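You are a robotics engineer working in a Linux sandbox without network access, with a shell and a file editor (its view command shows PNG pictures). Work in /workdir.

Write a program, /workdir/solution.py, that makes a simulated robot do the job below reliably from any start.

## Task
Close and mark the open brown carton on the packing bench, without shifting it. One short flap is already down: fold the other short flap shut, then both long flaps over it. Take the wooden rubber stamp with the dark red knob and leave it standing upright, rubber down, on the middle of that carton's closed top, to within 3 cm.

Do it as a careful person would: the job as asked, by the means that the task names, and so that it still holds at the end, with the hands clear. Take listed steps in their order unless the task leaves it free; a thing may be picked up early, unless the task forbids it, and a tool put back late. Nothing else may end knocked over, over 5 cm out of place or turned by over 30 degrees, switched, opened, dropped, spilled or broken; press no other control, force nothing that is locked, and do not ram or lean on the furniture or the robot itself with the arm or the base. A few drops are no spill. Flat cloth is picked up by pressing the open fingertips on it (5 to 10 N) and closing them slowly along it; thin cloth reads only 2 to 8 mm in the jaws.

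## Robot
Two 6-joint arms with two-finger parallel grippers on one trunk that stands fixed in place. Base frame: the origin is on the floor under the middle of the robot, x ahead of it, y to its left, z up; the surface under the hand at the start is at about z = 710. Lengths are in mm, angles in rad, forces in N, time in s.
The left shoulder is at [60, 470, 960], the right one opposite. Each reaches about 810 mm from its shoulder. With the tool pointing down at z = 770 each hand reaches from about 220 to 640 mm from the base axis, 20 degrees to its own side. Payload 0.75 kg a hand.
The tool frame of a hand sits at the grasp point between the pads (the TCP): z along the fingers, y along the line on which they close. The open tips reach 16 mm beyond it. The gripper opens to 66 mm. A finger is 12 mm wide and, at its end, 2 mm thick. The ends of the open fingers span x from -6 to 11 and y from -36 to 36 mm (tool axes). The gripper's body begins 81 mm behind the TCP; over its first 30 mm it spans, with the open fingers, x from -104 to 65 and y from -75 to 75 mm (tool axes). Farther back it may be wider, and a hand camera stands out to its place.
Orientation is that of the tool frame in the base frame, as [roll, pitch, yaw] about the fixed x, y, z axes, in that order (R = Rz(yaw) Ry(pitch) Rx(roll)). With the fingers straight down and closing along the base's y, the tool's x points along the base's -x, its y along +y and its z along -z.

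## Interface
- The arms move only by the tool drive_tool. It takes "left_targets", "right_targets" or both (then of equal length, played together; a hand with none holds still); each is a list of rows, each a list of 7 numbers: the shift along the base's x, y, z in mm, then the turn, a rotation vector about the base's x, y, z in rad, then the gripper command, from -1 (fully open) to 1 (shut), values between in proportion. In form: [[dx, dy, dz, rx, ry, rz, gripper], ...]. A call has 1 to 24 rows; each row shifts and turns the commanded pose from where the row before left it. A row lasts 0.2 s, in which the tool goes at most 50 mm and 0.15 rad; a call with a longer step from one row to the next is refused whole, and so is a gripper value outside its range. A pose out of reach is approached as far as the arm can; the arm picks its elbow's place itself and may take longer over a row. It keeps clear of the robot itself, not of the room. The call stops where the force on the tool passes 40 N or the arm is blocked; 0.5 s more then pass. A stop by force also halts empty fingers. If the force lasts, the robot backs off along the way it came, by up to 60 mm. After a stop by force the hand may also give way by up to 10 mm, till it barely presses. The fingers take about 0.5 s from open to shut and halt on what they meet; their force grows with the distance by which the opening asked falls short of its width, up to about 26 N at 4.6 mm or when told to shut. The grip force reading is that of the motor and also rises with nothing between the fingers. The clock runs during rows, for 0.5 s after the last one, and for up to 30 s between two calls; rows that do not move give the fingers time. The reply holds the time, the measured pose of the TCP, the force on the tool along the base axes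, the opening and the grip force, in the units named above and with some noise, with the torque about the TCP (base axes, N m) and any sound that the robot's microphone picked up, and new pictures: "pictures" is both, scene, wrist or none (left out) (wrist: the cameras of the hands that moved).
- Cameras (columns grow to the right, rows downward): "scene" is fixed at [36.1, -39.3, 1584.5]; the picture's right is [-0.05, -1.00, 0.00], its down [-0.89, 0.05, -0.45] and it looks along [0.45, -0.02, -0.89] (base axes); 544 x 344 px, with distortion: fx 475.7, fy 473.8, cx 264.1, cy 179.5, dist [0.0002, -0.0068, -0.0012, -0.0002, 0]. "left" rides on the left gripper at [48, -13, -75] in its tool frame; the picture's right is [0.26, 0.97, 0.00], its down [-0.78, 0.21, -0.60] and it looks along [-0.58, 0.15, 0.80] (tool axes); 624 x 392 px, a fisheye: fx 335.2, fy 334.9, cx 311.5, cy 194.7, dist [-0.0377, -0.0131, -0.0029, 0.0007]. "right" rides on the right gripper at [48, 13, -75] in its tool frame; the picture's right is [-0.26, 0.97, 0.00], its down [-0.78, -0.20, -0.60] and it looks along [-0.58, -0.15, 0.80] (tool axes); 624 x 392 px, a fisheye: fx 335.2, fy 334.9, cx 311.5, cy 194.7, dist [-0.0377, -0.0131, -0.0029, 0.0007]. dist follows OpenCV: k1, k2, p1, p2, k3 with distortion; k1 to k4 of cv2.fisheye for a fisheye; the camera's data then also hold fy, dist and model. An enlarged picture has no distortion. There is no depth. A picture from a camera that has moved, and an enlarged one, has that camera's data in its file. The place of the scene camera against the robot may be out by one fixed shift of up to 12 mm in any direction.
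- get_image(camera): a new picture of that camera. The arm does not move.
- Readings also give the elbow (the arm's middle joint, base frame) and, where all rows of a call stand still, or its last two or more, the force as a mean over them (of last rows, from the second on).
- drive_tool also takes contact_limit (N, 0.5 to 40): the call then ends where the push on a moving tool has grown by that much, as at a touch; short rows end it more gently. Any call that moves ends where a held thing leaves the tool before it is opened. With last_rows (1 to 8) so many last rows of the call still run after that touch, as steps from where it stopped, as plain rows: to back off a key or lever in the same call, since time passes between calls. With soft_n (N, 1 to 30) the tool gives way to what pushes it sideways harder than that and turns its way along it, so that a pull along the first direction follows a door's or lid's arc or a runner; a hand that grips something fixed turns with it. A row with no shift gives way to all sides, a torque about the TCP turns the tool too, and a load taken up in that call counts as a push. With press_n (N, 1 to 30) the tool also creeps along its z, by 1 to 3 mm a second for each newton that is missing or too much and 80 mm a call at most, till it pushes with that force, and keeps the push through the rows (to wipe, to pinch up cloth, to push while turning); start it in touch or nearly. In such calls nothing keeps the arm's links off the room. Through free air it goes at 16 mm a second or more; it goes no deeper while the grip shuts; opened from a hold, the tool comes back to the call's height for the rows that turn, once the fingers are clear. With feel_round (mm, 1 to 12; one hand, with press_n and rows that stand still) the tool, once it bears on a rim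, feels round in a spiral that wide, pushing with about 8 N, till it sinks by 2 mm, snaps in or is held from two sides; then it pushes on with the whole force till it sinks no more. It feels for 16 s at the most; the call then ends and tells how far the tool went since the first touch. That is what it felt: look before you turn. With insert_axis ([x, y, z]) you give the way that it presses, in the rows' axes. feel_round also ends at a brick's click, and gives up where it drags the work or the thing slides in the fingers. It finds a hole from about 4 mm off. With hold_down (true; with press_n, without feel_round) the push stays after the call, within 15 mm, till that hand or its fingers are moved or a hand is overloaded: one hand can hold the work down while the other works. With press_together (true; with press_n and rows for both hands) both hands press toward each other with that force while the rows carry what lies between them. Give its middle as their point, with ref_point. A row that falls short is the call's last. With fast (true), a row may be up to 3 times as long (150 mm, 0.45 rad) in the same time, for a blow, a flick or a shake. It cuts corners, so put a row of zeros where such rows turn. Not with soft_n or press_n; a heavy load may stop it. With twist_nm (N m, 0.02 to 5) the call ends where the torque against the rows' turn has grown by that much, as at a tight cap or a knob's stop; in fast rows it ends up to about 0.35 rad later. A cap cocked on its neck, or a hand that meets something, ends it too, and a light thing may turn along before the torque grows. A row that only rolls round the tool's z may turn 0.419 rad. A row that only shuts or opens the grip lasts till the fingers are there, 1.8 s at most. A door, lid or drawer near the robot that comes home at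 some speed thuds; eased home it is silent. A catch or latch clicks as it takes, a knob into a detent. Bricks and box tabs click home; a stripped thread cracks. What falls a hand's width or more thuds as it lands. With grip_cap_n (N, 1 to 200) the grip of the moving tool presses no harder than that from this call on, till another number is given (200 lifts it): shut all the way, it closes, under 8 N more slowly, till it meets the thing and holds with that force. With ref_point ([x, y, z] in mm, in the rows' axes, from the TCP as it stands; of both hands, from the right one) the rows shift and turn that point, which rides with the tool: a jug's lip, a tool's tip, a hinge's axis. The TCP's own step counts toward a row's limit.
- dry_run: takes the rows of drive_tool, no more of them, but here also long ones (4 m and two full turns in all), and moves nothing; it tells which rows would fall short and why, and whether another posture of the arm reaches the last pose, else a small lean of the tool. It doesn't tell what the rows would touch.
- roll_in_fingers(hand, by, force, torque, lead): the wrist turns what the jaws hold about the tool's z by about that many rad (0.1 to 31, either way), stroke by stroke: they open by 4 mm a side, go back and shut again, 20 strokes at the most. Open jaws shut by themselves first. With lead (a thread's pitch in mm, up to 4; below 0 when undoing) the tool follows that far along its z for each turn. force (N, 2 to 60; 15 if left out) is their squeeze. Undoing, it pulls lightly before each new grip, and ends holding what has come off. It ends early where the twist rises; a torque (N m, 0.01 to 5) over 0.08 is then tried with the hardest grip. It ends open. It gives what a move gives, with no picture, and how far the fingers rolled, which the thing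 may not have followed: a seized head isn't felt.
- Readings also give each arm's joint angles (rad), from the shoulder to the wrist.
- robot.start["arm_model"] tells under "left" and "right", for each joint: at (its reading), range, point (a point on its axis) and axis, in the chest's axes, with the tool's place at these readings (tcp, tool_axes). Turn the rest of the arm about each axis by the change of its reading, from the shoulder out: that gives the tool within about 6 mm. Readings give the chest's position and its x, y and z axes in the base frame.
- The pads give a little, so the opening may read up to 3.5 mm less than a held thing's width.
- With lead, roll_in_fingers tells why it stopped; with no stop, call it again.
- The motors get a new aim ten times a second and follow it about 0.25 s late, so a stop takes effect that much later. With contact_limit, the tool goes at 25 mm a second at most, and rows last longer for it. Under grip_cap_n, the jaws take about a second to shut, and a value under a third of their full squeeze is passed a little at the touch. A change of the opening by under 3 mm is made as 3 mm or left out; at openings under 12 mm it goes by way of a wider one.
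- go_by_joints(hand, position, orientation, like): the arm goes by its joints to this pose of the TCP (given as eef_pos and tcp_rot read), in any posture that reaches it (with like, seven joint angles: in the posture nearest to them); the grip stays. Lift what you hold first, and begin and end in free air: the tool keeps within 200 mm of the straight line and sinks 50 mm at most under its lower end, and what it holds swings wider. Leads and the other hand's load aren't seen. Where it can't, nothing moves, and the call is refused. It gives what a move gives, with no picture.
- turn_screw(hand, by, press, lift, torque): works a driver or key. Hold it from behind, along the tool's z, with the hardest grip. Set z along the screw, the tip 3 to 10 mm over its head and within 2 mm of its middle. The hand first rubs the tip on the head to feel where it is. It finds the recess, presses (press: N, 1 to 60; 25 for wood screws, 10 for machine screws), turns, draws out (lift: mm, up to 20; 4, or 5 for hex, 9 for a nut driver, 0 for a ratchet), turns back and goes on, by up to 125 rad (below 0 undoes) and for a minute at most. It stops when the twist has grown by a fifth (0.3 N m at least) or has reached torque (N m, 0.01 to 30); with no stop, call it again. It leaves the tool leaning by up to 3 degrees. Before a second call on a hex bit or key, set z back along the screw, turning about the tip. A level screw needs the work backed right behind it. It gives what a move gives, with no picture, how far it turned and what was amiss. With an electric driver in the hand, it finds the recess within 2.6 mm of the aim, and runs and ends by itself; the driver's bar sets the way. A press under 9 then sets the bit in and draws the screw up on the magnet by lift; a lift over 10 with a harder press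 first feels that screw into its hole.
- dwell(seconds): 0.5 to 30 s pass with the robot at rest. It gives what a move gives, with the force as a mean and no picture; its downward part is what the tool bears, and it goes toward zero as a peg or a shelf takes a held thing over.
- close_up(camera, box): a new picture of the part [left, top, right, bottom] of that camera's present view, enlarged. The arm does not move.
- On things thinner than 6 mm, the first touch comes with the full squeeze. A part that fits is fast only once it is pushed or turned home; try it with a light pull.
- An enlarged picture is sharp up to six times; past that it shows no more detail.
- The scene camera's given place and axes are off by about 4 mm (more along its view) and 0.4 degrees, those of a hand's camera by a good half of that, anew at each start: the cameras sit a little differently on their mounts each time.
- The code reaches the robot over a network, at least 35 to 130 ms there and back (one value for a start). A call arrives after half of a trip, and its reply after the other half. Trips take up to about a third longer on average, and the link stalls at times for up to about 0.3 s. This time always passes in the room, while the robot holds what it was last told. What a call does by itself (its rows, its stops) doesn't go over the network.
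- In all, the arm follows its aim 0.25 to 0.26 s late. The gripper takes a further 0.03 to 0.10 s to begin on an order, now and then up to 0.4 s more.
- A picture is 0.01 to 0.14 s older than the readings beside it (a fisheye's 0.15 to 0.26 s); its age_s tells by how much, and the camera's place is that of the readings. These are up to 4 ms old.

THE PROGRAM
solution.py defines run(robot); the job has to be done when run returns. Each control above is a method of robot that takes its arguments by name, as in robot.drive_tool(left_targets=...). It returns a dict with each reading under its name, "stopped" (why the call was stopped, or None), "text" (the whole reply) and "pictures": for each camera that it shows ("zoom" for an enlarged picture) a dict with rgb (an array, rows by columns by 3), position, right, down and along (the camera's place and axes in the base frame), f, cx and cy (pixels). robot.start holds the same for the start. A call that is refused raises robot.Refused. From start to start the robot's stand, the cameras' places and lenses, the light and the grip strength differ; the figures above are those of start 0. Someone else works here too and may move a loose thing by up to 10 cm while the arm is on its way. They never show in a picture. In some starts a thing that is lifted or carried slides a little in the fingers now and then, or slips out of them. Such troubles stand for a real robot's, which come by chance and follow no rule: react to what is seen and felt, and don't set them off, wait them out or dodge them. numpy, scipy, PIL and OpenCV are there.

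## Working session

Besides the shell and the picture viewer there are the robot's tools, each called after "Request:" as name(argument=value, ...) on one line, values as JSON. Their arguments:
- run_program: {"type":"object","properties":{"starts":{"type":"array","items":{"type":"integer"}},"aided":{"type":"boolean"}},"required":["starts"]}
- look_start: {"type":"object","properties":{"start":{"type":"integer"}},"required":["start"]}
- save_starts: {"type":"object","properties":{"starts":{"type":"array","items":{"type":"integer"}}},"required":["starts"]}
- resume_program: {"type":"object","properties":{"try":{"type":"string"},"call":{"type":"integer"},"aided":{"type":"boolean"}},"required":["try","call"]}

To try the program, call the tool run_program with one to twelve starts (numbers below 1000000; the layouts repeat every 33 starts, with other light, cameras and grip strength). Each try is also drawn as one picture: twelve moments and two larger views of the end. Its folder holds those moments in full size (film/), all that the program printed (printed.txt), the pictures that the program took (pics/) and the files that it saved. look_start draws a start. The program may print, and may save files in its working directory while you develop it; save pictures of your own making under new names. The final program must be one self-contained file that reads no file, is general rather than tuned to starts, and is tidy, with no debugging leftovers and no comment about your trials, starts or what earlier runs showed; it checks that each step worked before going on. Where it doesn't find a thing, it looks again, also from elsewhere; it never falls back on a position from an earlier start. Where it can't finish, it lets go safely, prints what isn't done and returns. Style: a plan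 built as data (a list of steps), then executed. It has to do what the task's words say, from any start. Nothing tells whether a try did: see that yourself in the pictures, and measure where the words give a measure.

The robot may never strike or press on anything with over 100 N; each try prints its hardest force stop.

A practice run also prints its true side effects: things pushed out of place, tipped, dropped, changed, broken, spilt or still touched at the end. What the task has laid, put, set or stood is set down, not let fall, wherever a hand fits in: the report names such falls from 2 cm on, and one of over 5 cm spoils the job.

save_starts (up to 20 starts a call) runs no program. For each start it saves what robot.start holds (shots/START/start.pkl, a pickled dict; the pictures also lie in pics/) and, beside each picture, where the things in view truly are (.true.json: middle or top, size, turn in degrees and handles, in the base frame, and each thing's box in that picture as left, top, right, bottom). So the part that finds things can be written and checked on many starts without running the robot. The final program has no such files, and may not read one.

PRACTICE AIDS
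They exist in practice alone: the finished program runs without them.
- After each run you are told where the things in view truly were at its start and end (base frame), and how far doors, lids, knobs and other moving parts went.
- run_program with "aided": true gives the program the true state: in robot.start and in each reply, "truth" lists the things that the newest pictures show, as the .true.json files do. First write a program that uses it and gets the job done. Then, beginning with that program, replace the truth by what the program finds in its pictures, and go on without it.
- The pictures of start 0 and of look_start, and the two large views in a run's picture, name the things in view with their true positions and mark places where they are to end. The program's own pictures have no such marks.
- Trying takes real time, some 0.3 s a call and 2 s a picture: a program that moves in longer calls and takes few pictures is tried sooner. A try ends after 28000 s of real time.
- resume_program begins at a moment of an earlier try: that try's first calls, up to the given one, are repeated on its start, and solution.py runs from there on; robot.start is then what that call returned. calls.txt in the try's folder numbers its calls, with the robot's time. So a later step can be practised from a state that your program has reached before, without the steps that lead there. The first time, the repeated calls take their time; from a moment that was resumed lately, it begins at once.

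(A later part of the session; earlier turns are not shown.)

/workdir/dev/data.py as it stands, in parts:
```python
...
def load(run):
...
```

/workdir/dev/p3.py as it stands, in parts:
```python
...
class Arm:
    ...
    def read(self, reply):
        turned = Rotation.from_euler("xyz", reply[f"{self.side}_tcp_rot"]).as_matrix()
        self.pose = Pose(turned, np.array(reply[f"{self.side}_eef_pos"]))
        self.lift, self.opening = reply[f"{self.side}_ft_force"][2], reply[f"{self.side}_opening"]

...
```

View /workdir/runs/009_start100/film.png

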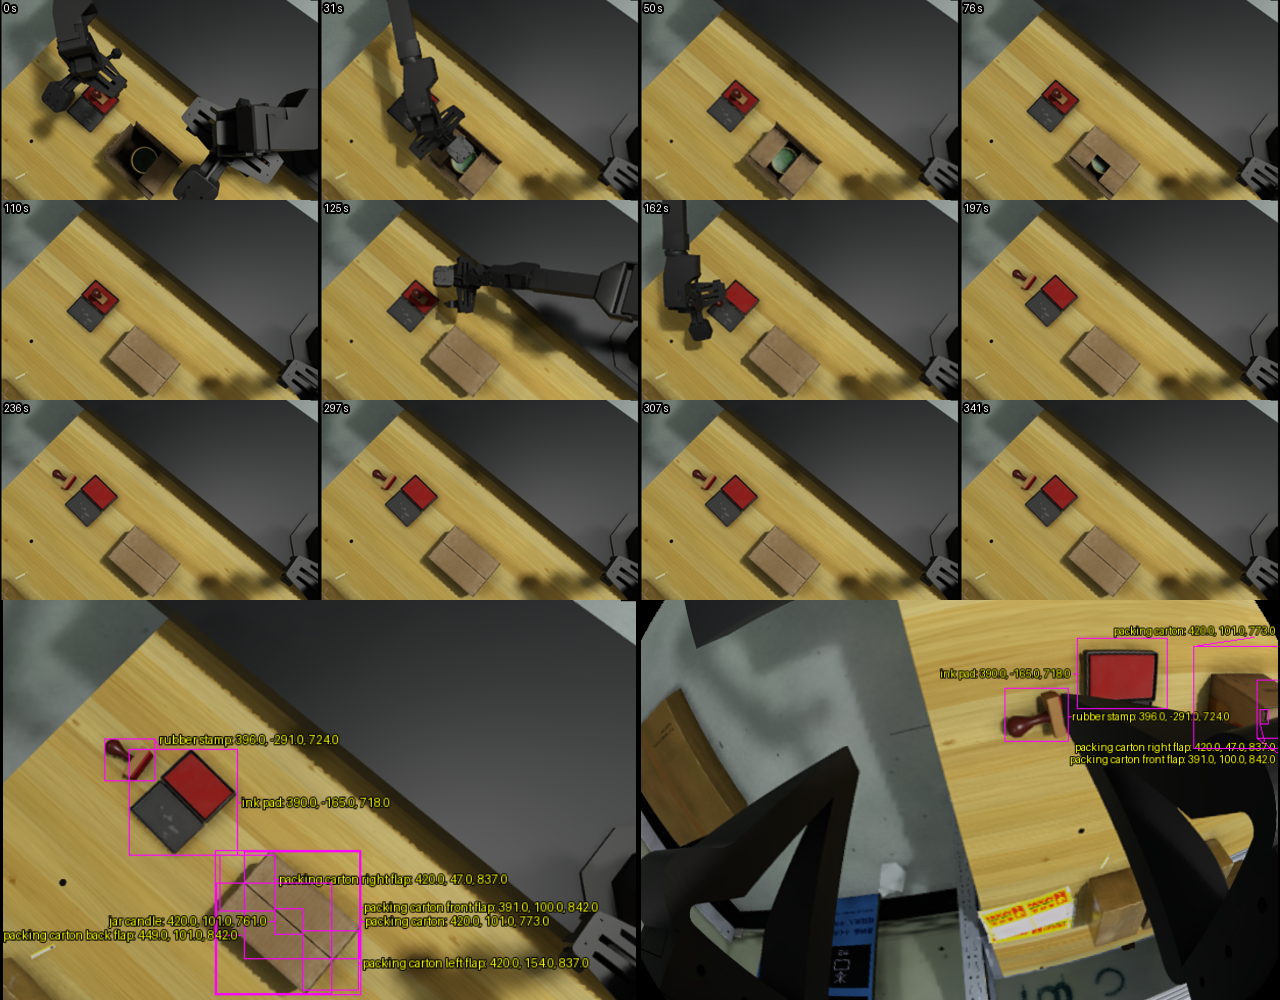

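```bash
cd /workdir && n=$(grep -n "^set_down TROUBLE" runs/009_start100/rep.txt | head -1 | cut -d: -f1); tail -n +$n runs/009_start100/rep.txt | grep -v "flap_misfit\|carton\|read_flaps\|stamp_miss\|^survey" | awk '!(/^fit_stamp/ && p ~ /^fit_stamp/){print} {p=$0}' | head -64 | sed 's/b-90 f-90 l-90 r-90 C[^S]*//; s/stopped in row/STOP row/; s/(.* hand): the force.*commanded pose is now the measured one//' | cut -c1-170
```

```text
set_down TROUBLE the left arm was stopped: STOP row 1 
#126 l 2 t143 [ 369.2 -158.2 967.7] F [-11.6 26.1 -4.2] op 23.2 j [-12. 63. 18.]  S[365.0, -148.0, 941.0]/-92/0
#127 l 16 t147 [ 251.5 376.5 1049.2] F [10.6 -5.6 4. ] op 66.0 j [-1. 89. 26.]  S[410.0, -206.0, 726.0]/-37/85 heard: thud
#130 l 10 t150 [ 301.5 196.4 1000.9] F [-8. 10.1 -2.9] op 66.0 j [-1. 54. 4.]  S[410.0, -206.0, 726.0]/-37/85
#133 l 8 t153 [ 251.8 374.2 1047.8] F [10. -5.3 4.3] op 66.0 j [-0. 88. 27.]  S[410.0, -206.0, 726.0]/-37/85
fit_stamp -> Fit([ 427.6 -195.1 725.2] yaw 19 tilt 89 s1.05 m0.74 sh1.00)
sight_stamp  scene -> Fit([ 427.6 -195.1 725.1] yaw 21 tilt 89 s1.05 m0.74 sh1.00)
choose_grasp  Pose([ 427.6 -195.1 725.1] z[61. 80. 2.])  -> right R(yaw 53 tilt 21 lean -126) R(yaw 20 tilt 68 lean 20)
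#138 r 14 t158 [320.7 -24.2 984.1] F [ -8.5 -15.5 -2.3] op 66.0 j [-1. 61. 3.]  S[410.0, -206.0, 726.0]/-37/85
#141 r 16 t162 [ 423.8 -198. 849.1] F [2.8 2.7 5.6] op 66.0 j [ -5. 89. -13.]  S[410.0, -206.0, 726.0]/-37/85
fit_stamp -> Fit([ 424.8 -203.6 738. ] yaw 52 tilt 86 s0.98 m0.55 sh1.00)
#143 r 7 t165 [ 434.8 -188.9 766.6] F [-15.8 -12.5 5.4] op 66.0 j [ -5. 83. -12.]  S[410.0, -206.0, 726.0]/-37/85
#144 r 1 t165 [ 437.7 -186.6 769.1] F [-17. -13.5 4.4] op 66.0 j [ -5. 83. -12.]  S[410.0, -206.0, 726.0]/-37/85
#145 r 1 t166 [ 437.8 -186.5 769.1] F [-16.6 -13.1 4.3] op 66.0 j [ -5. 84. -12.]  S[410.0, -206.0, 726.0]/-37/85
fit_stamp -> Fit([ 425.2 -196.3 731.7] yaw -84 tilt 92 s1.15 m0.68 sh0.68)
#147 r 3 t168 [ 429.5 -192. 742.3] F [6.5 5.5 7.8] op 66.0 j [ -5. 78. -12.]  S[410.0, -206.0, 726.0]/-37/85
#148 r 1 t168 [ 429.3 -192.1 742. ] F [16.6 12. 11.3] op 65.8 j [ -5. 77. -12.]  S[410.0, -206.0, 726.0]/-37/85
#149 r 1 t169 [ 428.7 -192.2 742.1] F [19.2 13.1 12.2] op 65.6 j [ -5. 76. -12.]  S[410.0, -206.0, 726.0]/-37/85
#150 r 1 t170 [ 427.6 -193.1 742.3] F [17.4 13.5 14.8] op 65.8 j [ -5. 75. -12.]  S[410.0, -207.0, 726.0]/-37/85
#151 r 1 t170 [ 427.4 -193.2 742.3] F [16.4 12.5 20.4] op 65.8 j [ -5. 74. -12.]  S[410.0, -207.0, 726.0]/-37/85
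#152 r 1 t171 [ 427.5 -193.3 742.2] F [15.1 12.3 24.5] op 66.0 j [ -5. 74. -12.]  S[410.0, -207.0, 726.0]/-37/85
#153 r 1 t172 [ 427.6 -193.2 742.1] F [15.5 11.8 30.9] op 66.0 j [ -5. 74. -12.]  S[410.0, -207.0, 726.0]/-37/85
#154 r 1 t173 [ 427.6 -193.2 742.1] F [14.5 11.9 29.9] op 66.0 j [ -5. 74. -12.]  S[410.0, -207.0, 726.0]/-37/85
fit_stamp -> Fit([ 424.5 -193.9 731.1] yaw -65 tilt 91 s1.19 m0.74 sh0.73)
#156 r 1 t174 [ 427.5 -193.2 742.1] F [16.7 12.1 30.7] op 66.0 j [ -5. 74. -12.]  S[410.0, -207.0, 726.0]/-37/85
#157 r 1 t174 [ 427.4 -193.2 742.1] F [16.7 11.9 31.4] op 66.0 j [ -5. 73. -12.]  S[410.0, -207.0, 726.0]/-37/85
#158 r 1 t175 [ 427.3 -193.2 742.1] F [17.2 9.4 31.7] op 65.6 j [ -5. 73. -12.]  S[410.0, -207.0, 726.0]/-37/85
#159 r 1 t176 [ 427.1 -193.1 742.1] F [18.9 9.4 31.3] op 65.4 j [ -5. 73. -12.]  S[410.0, -207.0, 726.0]/-37/85
#160 r 1 t177 [ 427.2 -192.9 742. ] F [19.2 8.5 31.3] op 65.0 j [ -5. 73. -12.]  S[410.0, -207.0, 726.0]/-37/85
#161 r 1 t177 [ 427. -192.8 742. ] F [19.2 8. 30.5] op 65.0 j [ -5. 73. -12.]  S[410.0, -207.0, 726.0]/-37/85
#162 r 4 t179 [ 414.4 -181.5 742.3] F [ 7.2 9.9 32.8] op 26.4 j [ -3. 74. -12.]  S[407.0, -197.0, 728.0]/-15/83
take_stamp  right R(yaw 53 tilt 21 lean -126) Pose([ 427.6 -195.1 725.1] z[61. 80. 2.]) -> Pose([ 424.5 -193.9 731.1] z[62. 79. -2.])
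#163 r 16 t182 [ 404.4 -197.5 854.1] F [8.3 8.1 1.4] op 0.0 j [ -4. 91. -12.] STOP row 12 (right hand): the held thing left the tool; the commanded pose is now the measur
#164 r 4 t184 [ 404.2 -197.7 854.4] F [-5.7 -4.4 -1.1] op 65.6 j [ -4. 91. -12.]  S[396.0, -291.0, 724.0]/8/88
#165 r 8 t186 [ 420.2 -179.4 937.6] F [-18.2 -16.4 -4.1] op 65.6 j [ -4. 108. -12.]  S[396.0, -291.0, 724.0]/8/88
#166 r 2 t187 [ 419.9 -178.4 961.1] F [-15.5 -14.1 -5.2] op 65.6 j [ -4. 113. -13.]  S[396.0, -291.0, 724.0]/8/88
#167 r 9 t190 [ 257.2 -396.7 1037.5] F [9.8 4.3 3.6] op 65.6 j [-1. 87. 21.]  S[396.0, -291.0, 724.0]/8/88
#170 r 14 t194 [324.3 -20.3 984.9] F [ -7.6 -14.1 -3.6] op 65.6 j [-1. 61. 3.]  S[396.0, -291.0, 724.0]/8/88
#173 r 12 t197 [ 257.7 -399. 1036.4] F [11. 4.8 3.7] op 65.6 j [-1. 87. 20.]  S[396.0, -291.0, 724.0]/8/88
fit_stamp -> Fit([ 402.9 -315.5 737.2] yaw -70 tilt 87 s0.86 m0.44 sh1.00)
sight_stamp  scene -> Fit([ 402.9 -315.5 737.2] yaw -70 tilt 87 s0.86 m0.44 sh1.00)
choose_grasp  Pose([ 402.9 -315.5 737.2] z[ 14. -99. 6.])  -> right R(yaw -81 tilt 39 lean 97) R(yaw 50 tilt 48 lean 50)
#180 r 14 t204 [324. -20.9 988.8] F [ -6.6 -15.1 -2.9] op 65.6 j [-1. 61. 3.]  S[396.0, -291.0, 724.0]/8/88
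#183 r 24 t210 [ 408.4 -343.2 905.1] F [1.9 0.2 5.8] op 65.6 j [41. 66. 61.]  S[396.0, -291.0, 724.0]/8/88
#184 r 4 t211 [ 408. -343.7 861.3] F [2.8 0.7 5.4] op 65.6 j [43. 60. 55.]  S[396.0, -291.0, 724.0]/8/88
fit_stamp -> Fit([ 387.1 -312.6 725.9] yaw -78 tilt 87 s0.98 m0.52 sh1.00)
#186 r 9 t214 [ 392.9 -341.3 763.2] F [ 4.2 -2. 5. ] op 65.6 j [54. 48. 39.]  S[396.0, -291.0, 724.0]/8/88
#187 r 1 t214 [ 392.8 -341.3 762.9] F [3.4 0.2 4.4] op 65.6 j [54. 48. 39.]  S[396.0, -291.0, 724.0]/8/88
fit_stamp -> Fit([ 389.2 -308.4 714.1] yaw -67 tilt 89 s1.22 m0.76 sh0.68)
#189 r 5 t217 [ 385.2 -319.8 725.4] F [ 1.4 -0.7 4.2] op 66.0 j [61. 44. 33.] STOP row 5  S[396.0, -291.0, 724.0]/8/88
take_stamp TROUBLE the right arm was stopped: STOP row 5 
#190 r 4 t218 [ 385.2 -319.8 725.5] F [ 1.5 -1.3 2.6] op 66.0 j [61. 44. 33.]  S[396.0, -291.0, 724.0]/8/88
#191 r 8 t220 [ 387.4 -355. 788.8] F [ 0.9 1.1 -11.1] op 65.6 j [49. 53. 43.]  S[396.0, -291.0, 724.0]/8/88
#192 r 9 t222 [ 394.1 -356. 950.5] F [ 0.6 -0.4 -8.9] op 65.6 j [39. 74. 66.]  S[396.0, -291.0, 724.0]/8/88
#193 r 13 t226 [ 258.2 -400.6 1031.6] F [11.1 3.2 3.9] op 65.6 j [ 1. 87. 18.]  S[396.0, -291.0, 724.0]/8/88
#196 r 14 t229 [327.9 -26.7 981.9] F [ -7.2 -13.5 -2. ] op 65.6 j [ 0. 61. 1.]  S[396.0, -291.0, 724.0]/8/88
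#199 r 12 t233 [ 258. -400.2 1033.4] F [10.9 4.3 3.8] op 65.6 j [ 1. 87. 18.]  S[396.0, -291.0, 724.0]/8/88
fit_stamp -> Fit([ 403. -315.4 737.4] yaw -70 tilt 87 s0.87 m0.45 sh1.00)
sight_stamp  scene -> Fit([ 402.9 -315.4 737.3] yaw -70 tilt 87 s0.87 m0.45 sh1.00)
choose_grasp  Pose([ 402.9 -315.4 737.3] z[ 14. -99. 6.])  -> right R(yaw -81 tilt 39 lean 97) R(yaw 50 tilt 48 lean 50)
#206 r 14 t240 [328.5 -22.7 985.9] F [ -9.7 -16.1 -5.4] op 65.6 j [ 0. 62. 1.]  S[396.0, -291.0, 724.0]/8/88
#209 r 24 t246 [ 413.4 -345.8 901.9] F [ 2.1 -0.3 5.8] op 65.6 j [43. 66. 59.]  S[396.0, -291.0, 724.0]/8/88
#210 r 4 t247 [ 412.5 -346.2 859.1] F [2.2 1.6 6.5] op 65.6 j [45. 61. 53.]  S[396.0, -291.0, 724.0]/8/88
fit_stamp -> Fit([ 386.4 -312.2 725.6] yaw -76 tilt 86 s0.93 m0.50 sh1.00)
```

```bash
cd /workdir && n=$(grep -n "^#131 " runs/009_start109/rep.txt | head -1 | cut -d: -f1); tail -n +$n runs/009_start109/rep.txt | grep -v "flap_misfit\|carton\|read_flaps\|stamp_miss\|^survey\|^fit_stamp" | head -22 | sed 's/b-90 f-90 l-90 r-90 C[^S]*//; s/stopped in row/STOP row/; s/(.* hand): the force.*commanded pose is now the measured one//' | cut -c1-170
```

```text
#131 l 4 t155 [ 361.3 -157. 960.9] F [-5. 12.7 0.1] op 24.6 j [-10. 70. 17.]  S[365.0, -159.0, 936.0]/-93/7
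#132 l 3 t157 [ 359. -154.6 913. ] F [-2.9 7.2 -2. ] op 24.6 j [-10. 61. 19.] STOP row 3  S[362.0, -156.0, 888.0]/-93/7
#133 l 3 t158 [ 358.9 -153.6 952.6] F [-4.9 11.5 0.8] op 24.6 j [-10. 71. 17.]  S[362.0, -155.0, 928.0]/-93/7
#134 l 1 t160 [ 355.6 -148.9 925.1] F [-10.9 26.3 -4.7] op 24.6 j [-10. 61. 19.] STOP row 1  S[359.0, -150.0, 900.0]/-93/7
#135 l 2 t161 [ 356.7 -149.7 966.9] F [-5.4 11.3 -0.2] op 24.6 j [-9. 73. 17.]  S[359.0, -151.0, 942.0]/-93/7
#136 l 16 t164 [ 253.6 375.1 1045.4] F [10.7 -6.4 5.5] op 66.0 j [-1. 87. 27.]  S[205.0, -522.0, 22.0]/82/107 heard: thud, thud
#139 l 10 t168 [299.5 200.5 999.5] F [-8.2 10.1 -2.9] op 66.0 j [-2. 54. 6.]  S[205.0, -522.0, 22.0]/82/107
#142 l 8 t171 [ 253.7 376.3 1044.5] F [ 8.9 -5.5 1.9] op 66.0 j [-1. 87. 26.]  S[205.0, -522.0, 22.0]/82/107
sight_stamp  scene -> None
#145 r 9 t174 [ 192.4 -319.2 1015.6] F [7.5 6.4 6.6] op 66.0 j [-4. 68. 16.]  S[205.0, -522.0, 22.0]/82/107
sight_stamp  right -> None
#148 r 7 t177 [ 246.7 -400.2 1036.2] F [-8.3 -1.9 -9. ] op 66.0 j [ 1. 87. 19.]  S[205.0, -522.0, 22.0]/82/107
#149 l 9 t180 [ 192.3 317.1 1023.7] F [ 6.9 -7.4 7.1] op 66.0 j [-6. 69. 18.]  S[205.0, -522.0, 22.0]/82/107
sight_stamp  left -> None
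#151 l 7 t182 [ 248.5 379.2 1045.9] F [-9.7 3.7 -8.5] op 66.0 j [-1. 88. 26.]  S[205.0, -522.0, 22.0]/82/107
#152 r 11 t185 [ 221.4 -153. 1013.4] F [-4. -9.9 -4. ] op 66.0 j [-1. 58. 7.]  S[205.0, -522.0, 22.0]/82/107
sight_stamp  right -> None
#156 r 9 t190 [ 249.7 -399.6 1034.5] F [ 6. 3. -1.3] op 66.0 j [ 1. 87. 19.]  S[205.0, -522.0, 22.0]/82/107
#157 l 11 t192 [ 220.1 152.6 1020.3] F [-5.1 12. -4.6] op 66.0 j [-3. 58. 9.]  S[205.0, -522.0, 22.0]/82/107
sight_stamp  left -> None
#159 l 9 t195 [ 251.9 376.7 1042.5] F [ 6.2 -4.2 -2.8] op 66.0 j [-1. 87. 26.]  S[205.0, -522.0, 22.0]/82/107
#160 r 8 t197 [ 326.2 -233.2 1012.6] F [-7. -8.2 -2.6] op 66.0 j [-1. 58. 7.]  S[205.0, -522.0, 22.0]/82/107
```

```bash
cd /workdir/dev && cat > t14.py <<'E'
import sys,re,glob,numpy as np
np.set_printoptions(precision=0,suppress=True,linewidth=200)
def vec(s): return np.array([float(x) for x in re.search(r'\[([^]]*)\]',s).group(1).replace(',',' ').split()])
for d in sorted(sum([glob.glob(f'/workdir/runs/{p}_start*') for p in sys.argv[1:]],[])):
    L=open(d+'/rep.txt').read().split('\n')
    if any('TROUBLE' in l for l in L): continue
    i=[k for k,l in enumerate(L) if l.startswith('choose_grasp')][0]; side=L[i].split('->')[1].split()[0]
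    Ss=vec(L[i]); Cs=vec([l for l in L[i:] if l.startswith('sight_carton  scene')][0]); Cw=vec([l for l in L[i:] if l.startswith('sight_carton  '+side)][0])
    Sh=vec([l for l in L[i:] if l.startswith('take_stamp')][0].split('->')[1])
    opens=[vec(l) for l in L[:i] if l.startswith('sight_carton  '+side)]
    k=[k for k,l in enumerate(L) if l.startswith('lower_to_touch')][-1]; m=L[k-1]; tcp=vec(m)
    C=vec(m[m.index(' C['):]); St=vec(L[k+1][L[k+1].index(' S['):])
    ideal=tcp[:2]-(St[:2]-C)
    sent=vec([l for l in L if l.startswith('set_down')][0])
    print(d.split('/')[-1],side[0],'ideal-true',ideal-C,'| wrist',Cw[:2]-ideal,'first',opens[0][:2]-ideal,'| scene-rel',(Cs+Sh-Ss)[:2]-ideal,'| sent',sent[:2]-Cw[:2],'drift',tcp[:2]-sent[:2],'| dz',tcp[2]-(Cw[2]+195),tcp[2]-(Sh[2]+120))
E
python3 t14.py 008 009; python3 - <<'E'
import pickle,numpy as np
s=pickle.load(open('/workdir/shots/0/start.pkl','rb'))
print(np.degrees(s['arm_model']['right']['range']).round())
E
```

```text
008_start0 r ideal-true [-8.  0.] | wrist [6. 1.] first [ 5. -5.] | scene-rel [10.  3.] | sent [-5.  2.] drift [2. 2.] | dz 2.5 1.0
008_start1 l ideal-true [ 9. -6.] | wrist [-4. -5.] first [-11.  -1.] | scene-rel [-10.  -1.] | sent [ 6. -0.] drift [ 4. -3.] | dz 1.1999999999999318 -2.400000000000091
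008_start2 r ideal-true [-0. 13.] | wrist [12. -4.] first [ 4. -7.] | scene-rel [-16.  -1.] | sent [-1.  2.] drift [1. 4.] | dz 3.3999999999999773 2.7000000000000455
009_start101 r ideal-true [-2.  9.] | wrist [ 6. -5.] first [  4. -10.] | scene-rel [-10.  -3.] | sent [-4. -1.] drift [0. 3.] | dz 1.0 1.0
009_start102 r ideal-true [-2.  2.] | wrist [4. 6.] first [-2.  0.] | scene-rel [ 3. -3.] | sent [ 1. -3.] drift [1. 2.] | dz 3.699999999999932 3.2999999999999545
009_start103 l ideal-true [-7. -8.] | wrist [20. 12.] first [13. 13.] | scene-rel [11. 11.] | sent [-6. -5.] drift [ 1. -2.] | dz -2.0 -0.7999999999999545
009_start104 r ideal-true [ 1. -3.] | wrist [-5.  6.] first [-6.  1.] | scene-rel [3. 1.] | sent [0. 1.] drift [1. 2.] | dz 2.0 -0.7000000000000455
009_start105 r ideal-true [-7.  8.] | wrist [11. -2.] first [ 6. -6.] | scene-rel [ 8. -6.] | sent [0. 1.] drift [1. 2.] | dz 2.0 4.2999999999999545
009_start106 l ideal-true [-5. -6.] | wrist [18.  8.] first [11. 10.] | scene-rel [13.  6.] | sent [-1. -1.] drift [ 2. -1.] | dz 0.20000000000004547 1.1000000000000227
009_start107 r ideal-true [-5.  6.] | wrist [ 4. -0.] first [ 4. -6.] | scene-rel [ 8. -2.] | sent [-2.  2.] drift [1. 2.] | dz -0.8999999999999773 -1.5
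009_start108 r ideal-true [ 0. -4.] | wrist [3. 2.] first [ 2. -6.] | scene-rel [6. 4.] | sent [-3. -2.] drift [1. 2.] | dz 4.5 0.0
009_start110 r ideal-true [0. 4.] | wrist [-2.  2.] first [-1. -4.] | scene-rel [ 1. -2.] | sent [-2.  1.] drift [0. 2.] | dz 0.7000000000000455 -0.10000000000002274
009_start111 r ideal-true [1. 7.] | wrist [2. 4.] first [-0. -2.] | scene-rel [-5. -1.] | sent [7. 3.] drift [-2.  2.] | dz -4.0 -0.8999999999999773
[[-175.  175.]
 [-104.   70.]
 [   0.    0.]
 [   2.  178.]
 [-175.  175.]
 [-105.  126.]
 [-175.  175.]]
```

```bash
cd /workdir && for d in runs/008_start* runs/009_start*; do awk '/^take_stamp/{f=1} /^set_down/{if(f){print s; exit}} f&&/^#/{match($0,/op [0-9.]+/); o=substr($0,RSTART+3,RLENGTH-3); n=split($0,a,"/"); t=a[n]+0; v=o"/"t; if(v!=p) s=s" "v; p=v}' $d/rep.txt | sed "s|^|${d##*/}|"; done
```

```text
008_start0 25.3/3 25.1/8 25.1/9 24.6/9 66.0/0
008_start1 23.5/1 23.5/2 23.5/6 66.0/0
008_start2 23.2/2 23.2/3 23.2/4 23.2/5 23.0/5 23.0/4 23.0/3 65.5/0
009_start100 23.2/2 23.2/1 23.2/2 23.2/1
009_start101 23.5/2 23.5/3 23.5/2 23.3/2 23.3/1 65.8/0
009_start102 24.6/1 24.6/3 65.9/0
009_start103 24.0/2 24.0/1 24.0/3 24.0/2 24.0/4 23.8/4 23.8/3 23.8/2 66.0/0
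009_start104 24.1/2 23.8/2 66.1/0
009_start105 25.6/1 25.2/5 25.2/6 24.8/6 65.6/0
009_start106 23.6/3 23.6/4 23.6/2 23.6/4 23.6/2 23.6/4 23.6/2 23.6/4 23.6/5 23.6/6 23.6/5 66.1/0
009_start107 24.7/1 24.2/6 23.9/6 23.9/7 66.0/0
009_start108 24.5/2 24.5/3 24.0/3 65.8/0
009_start110 24.6/3 24.6/2 24.3/2 24.3/1 66.0/0
009_start111 24.5/3 24.5/4 24.1/2 24.1/1 65.9/0
```

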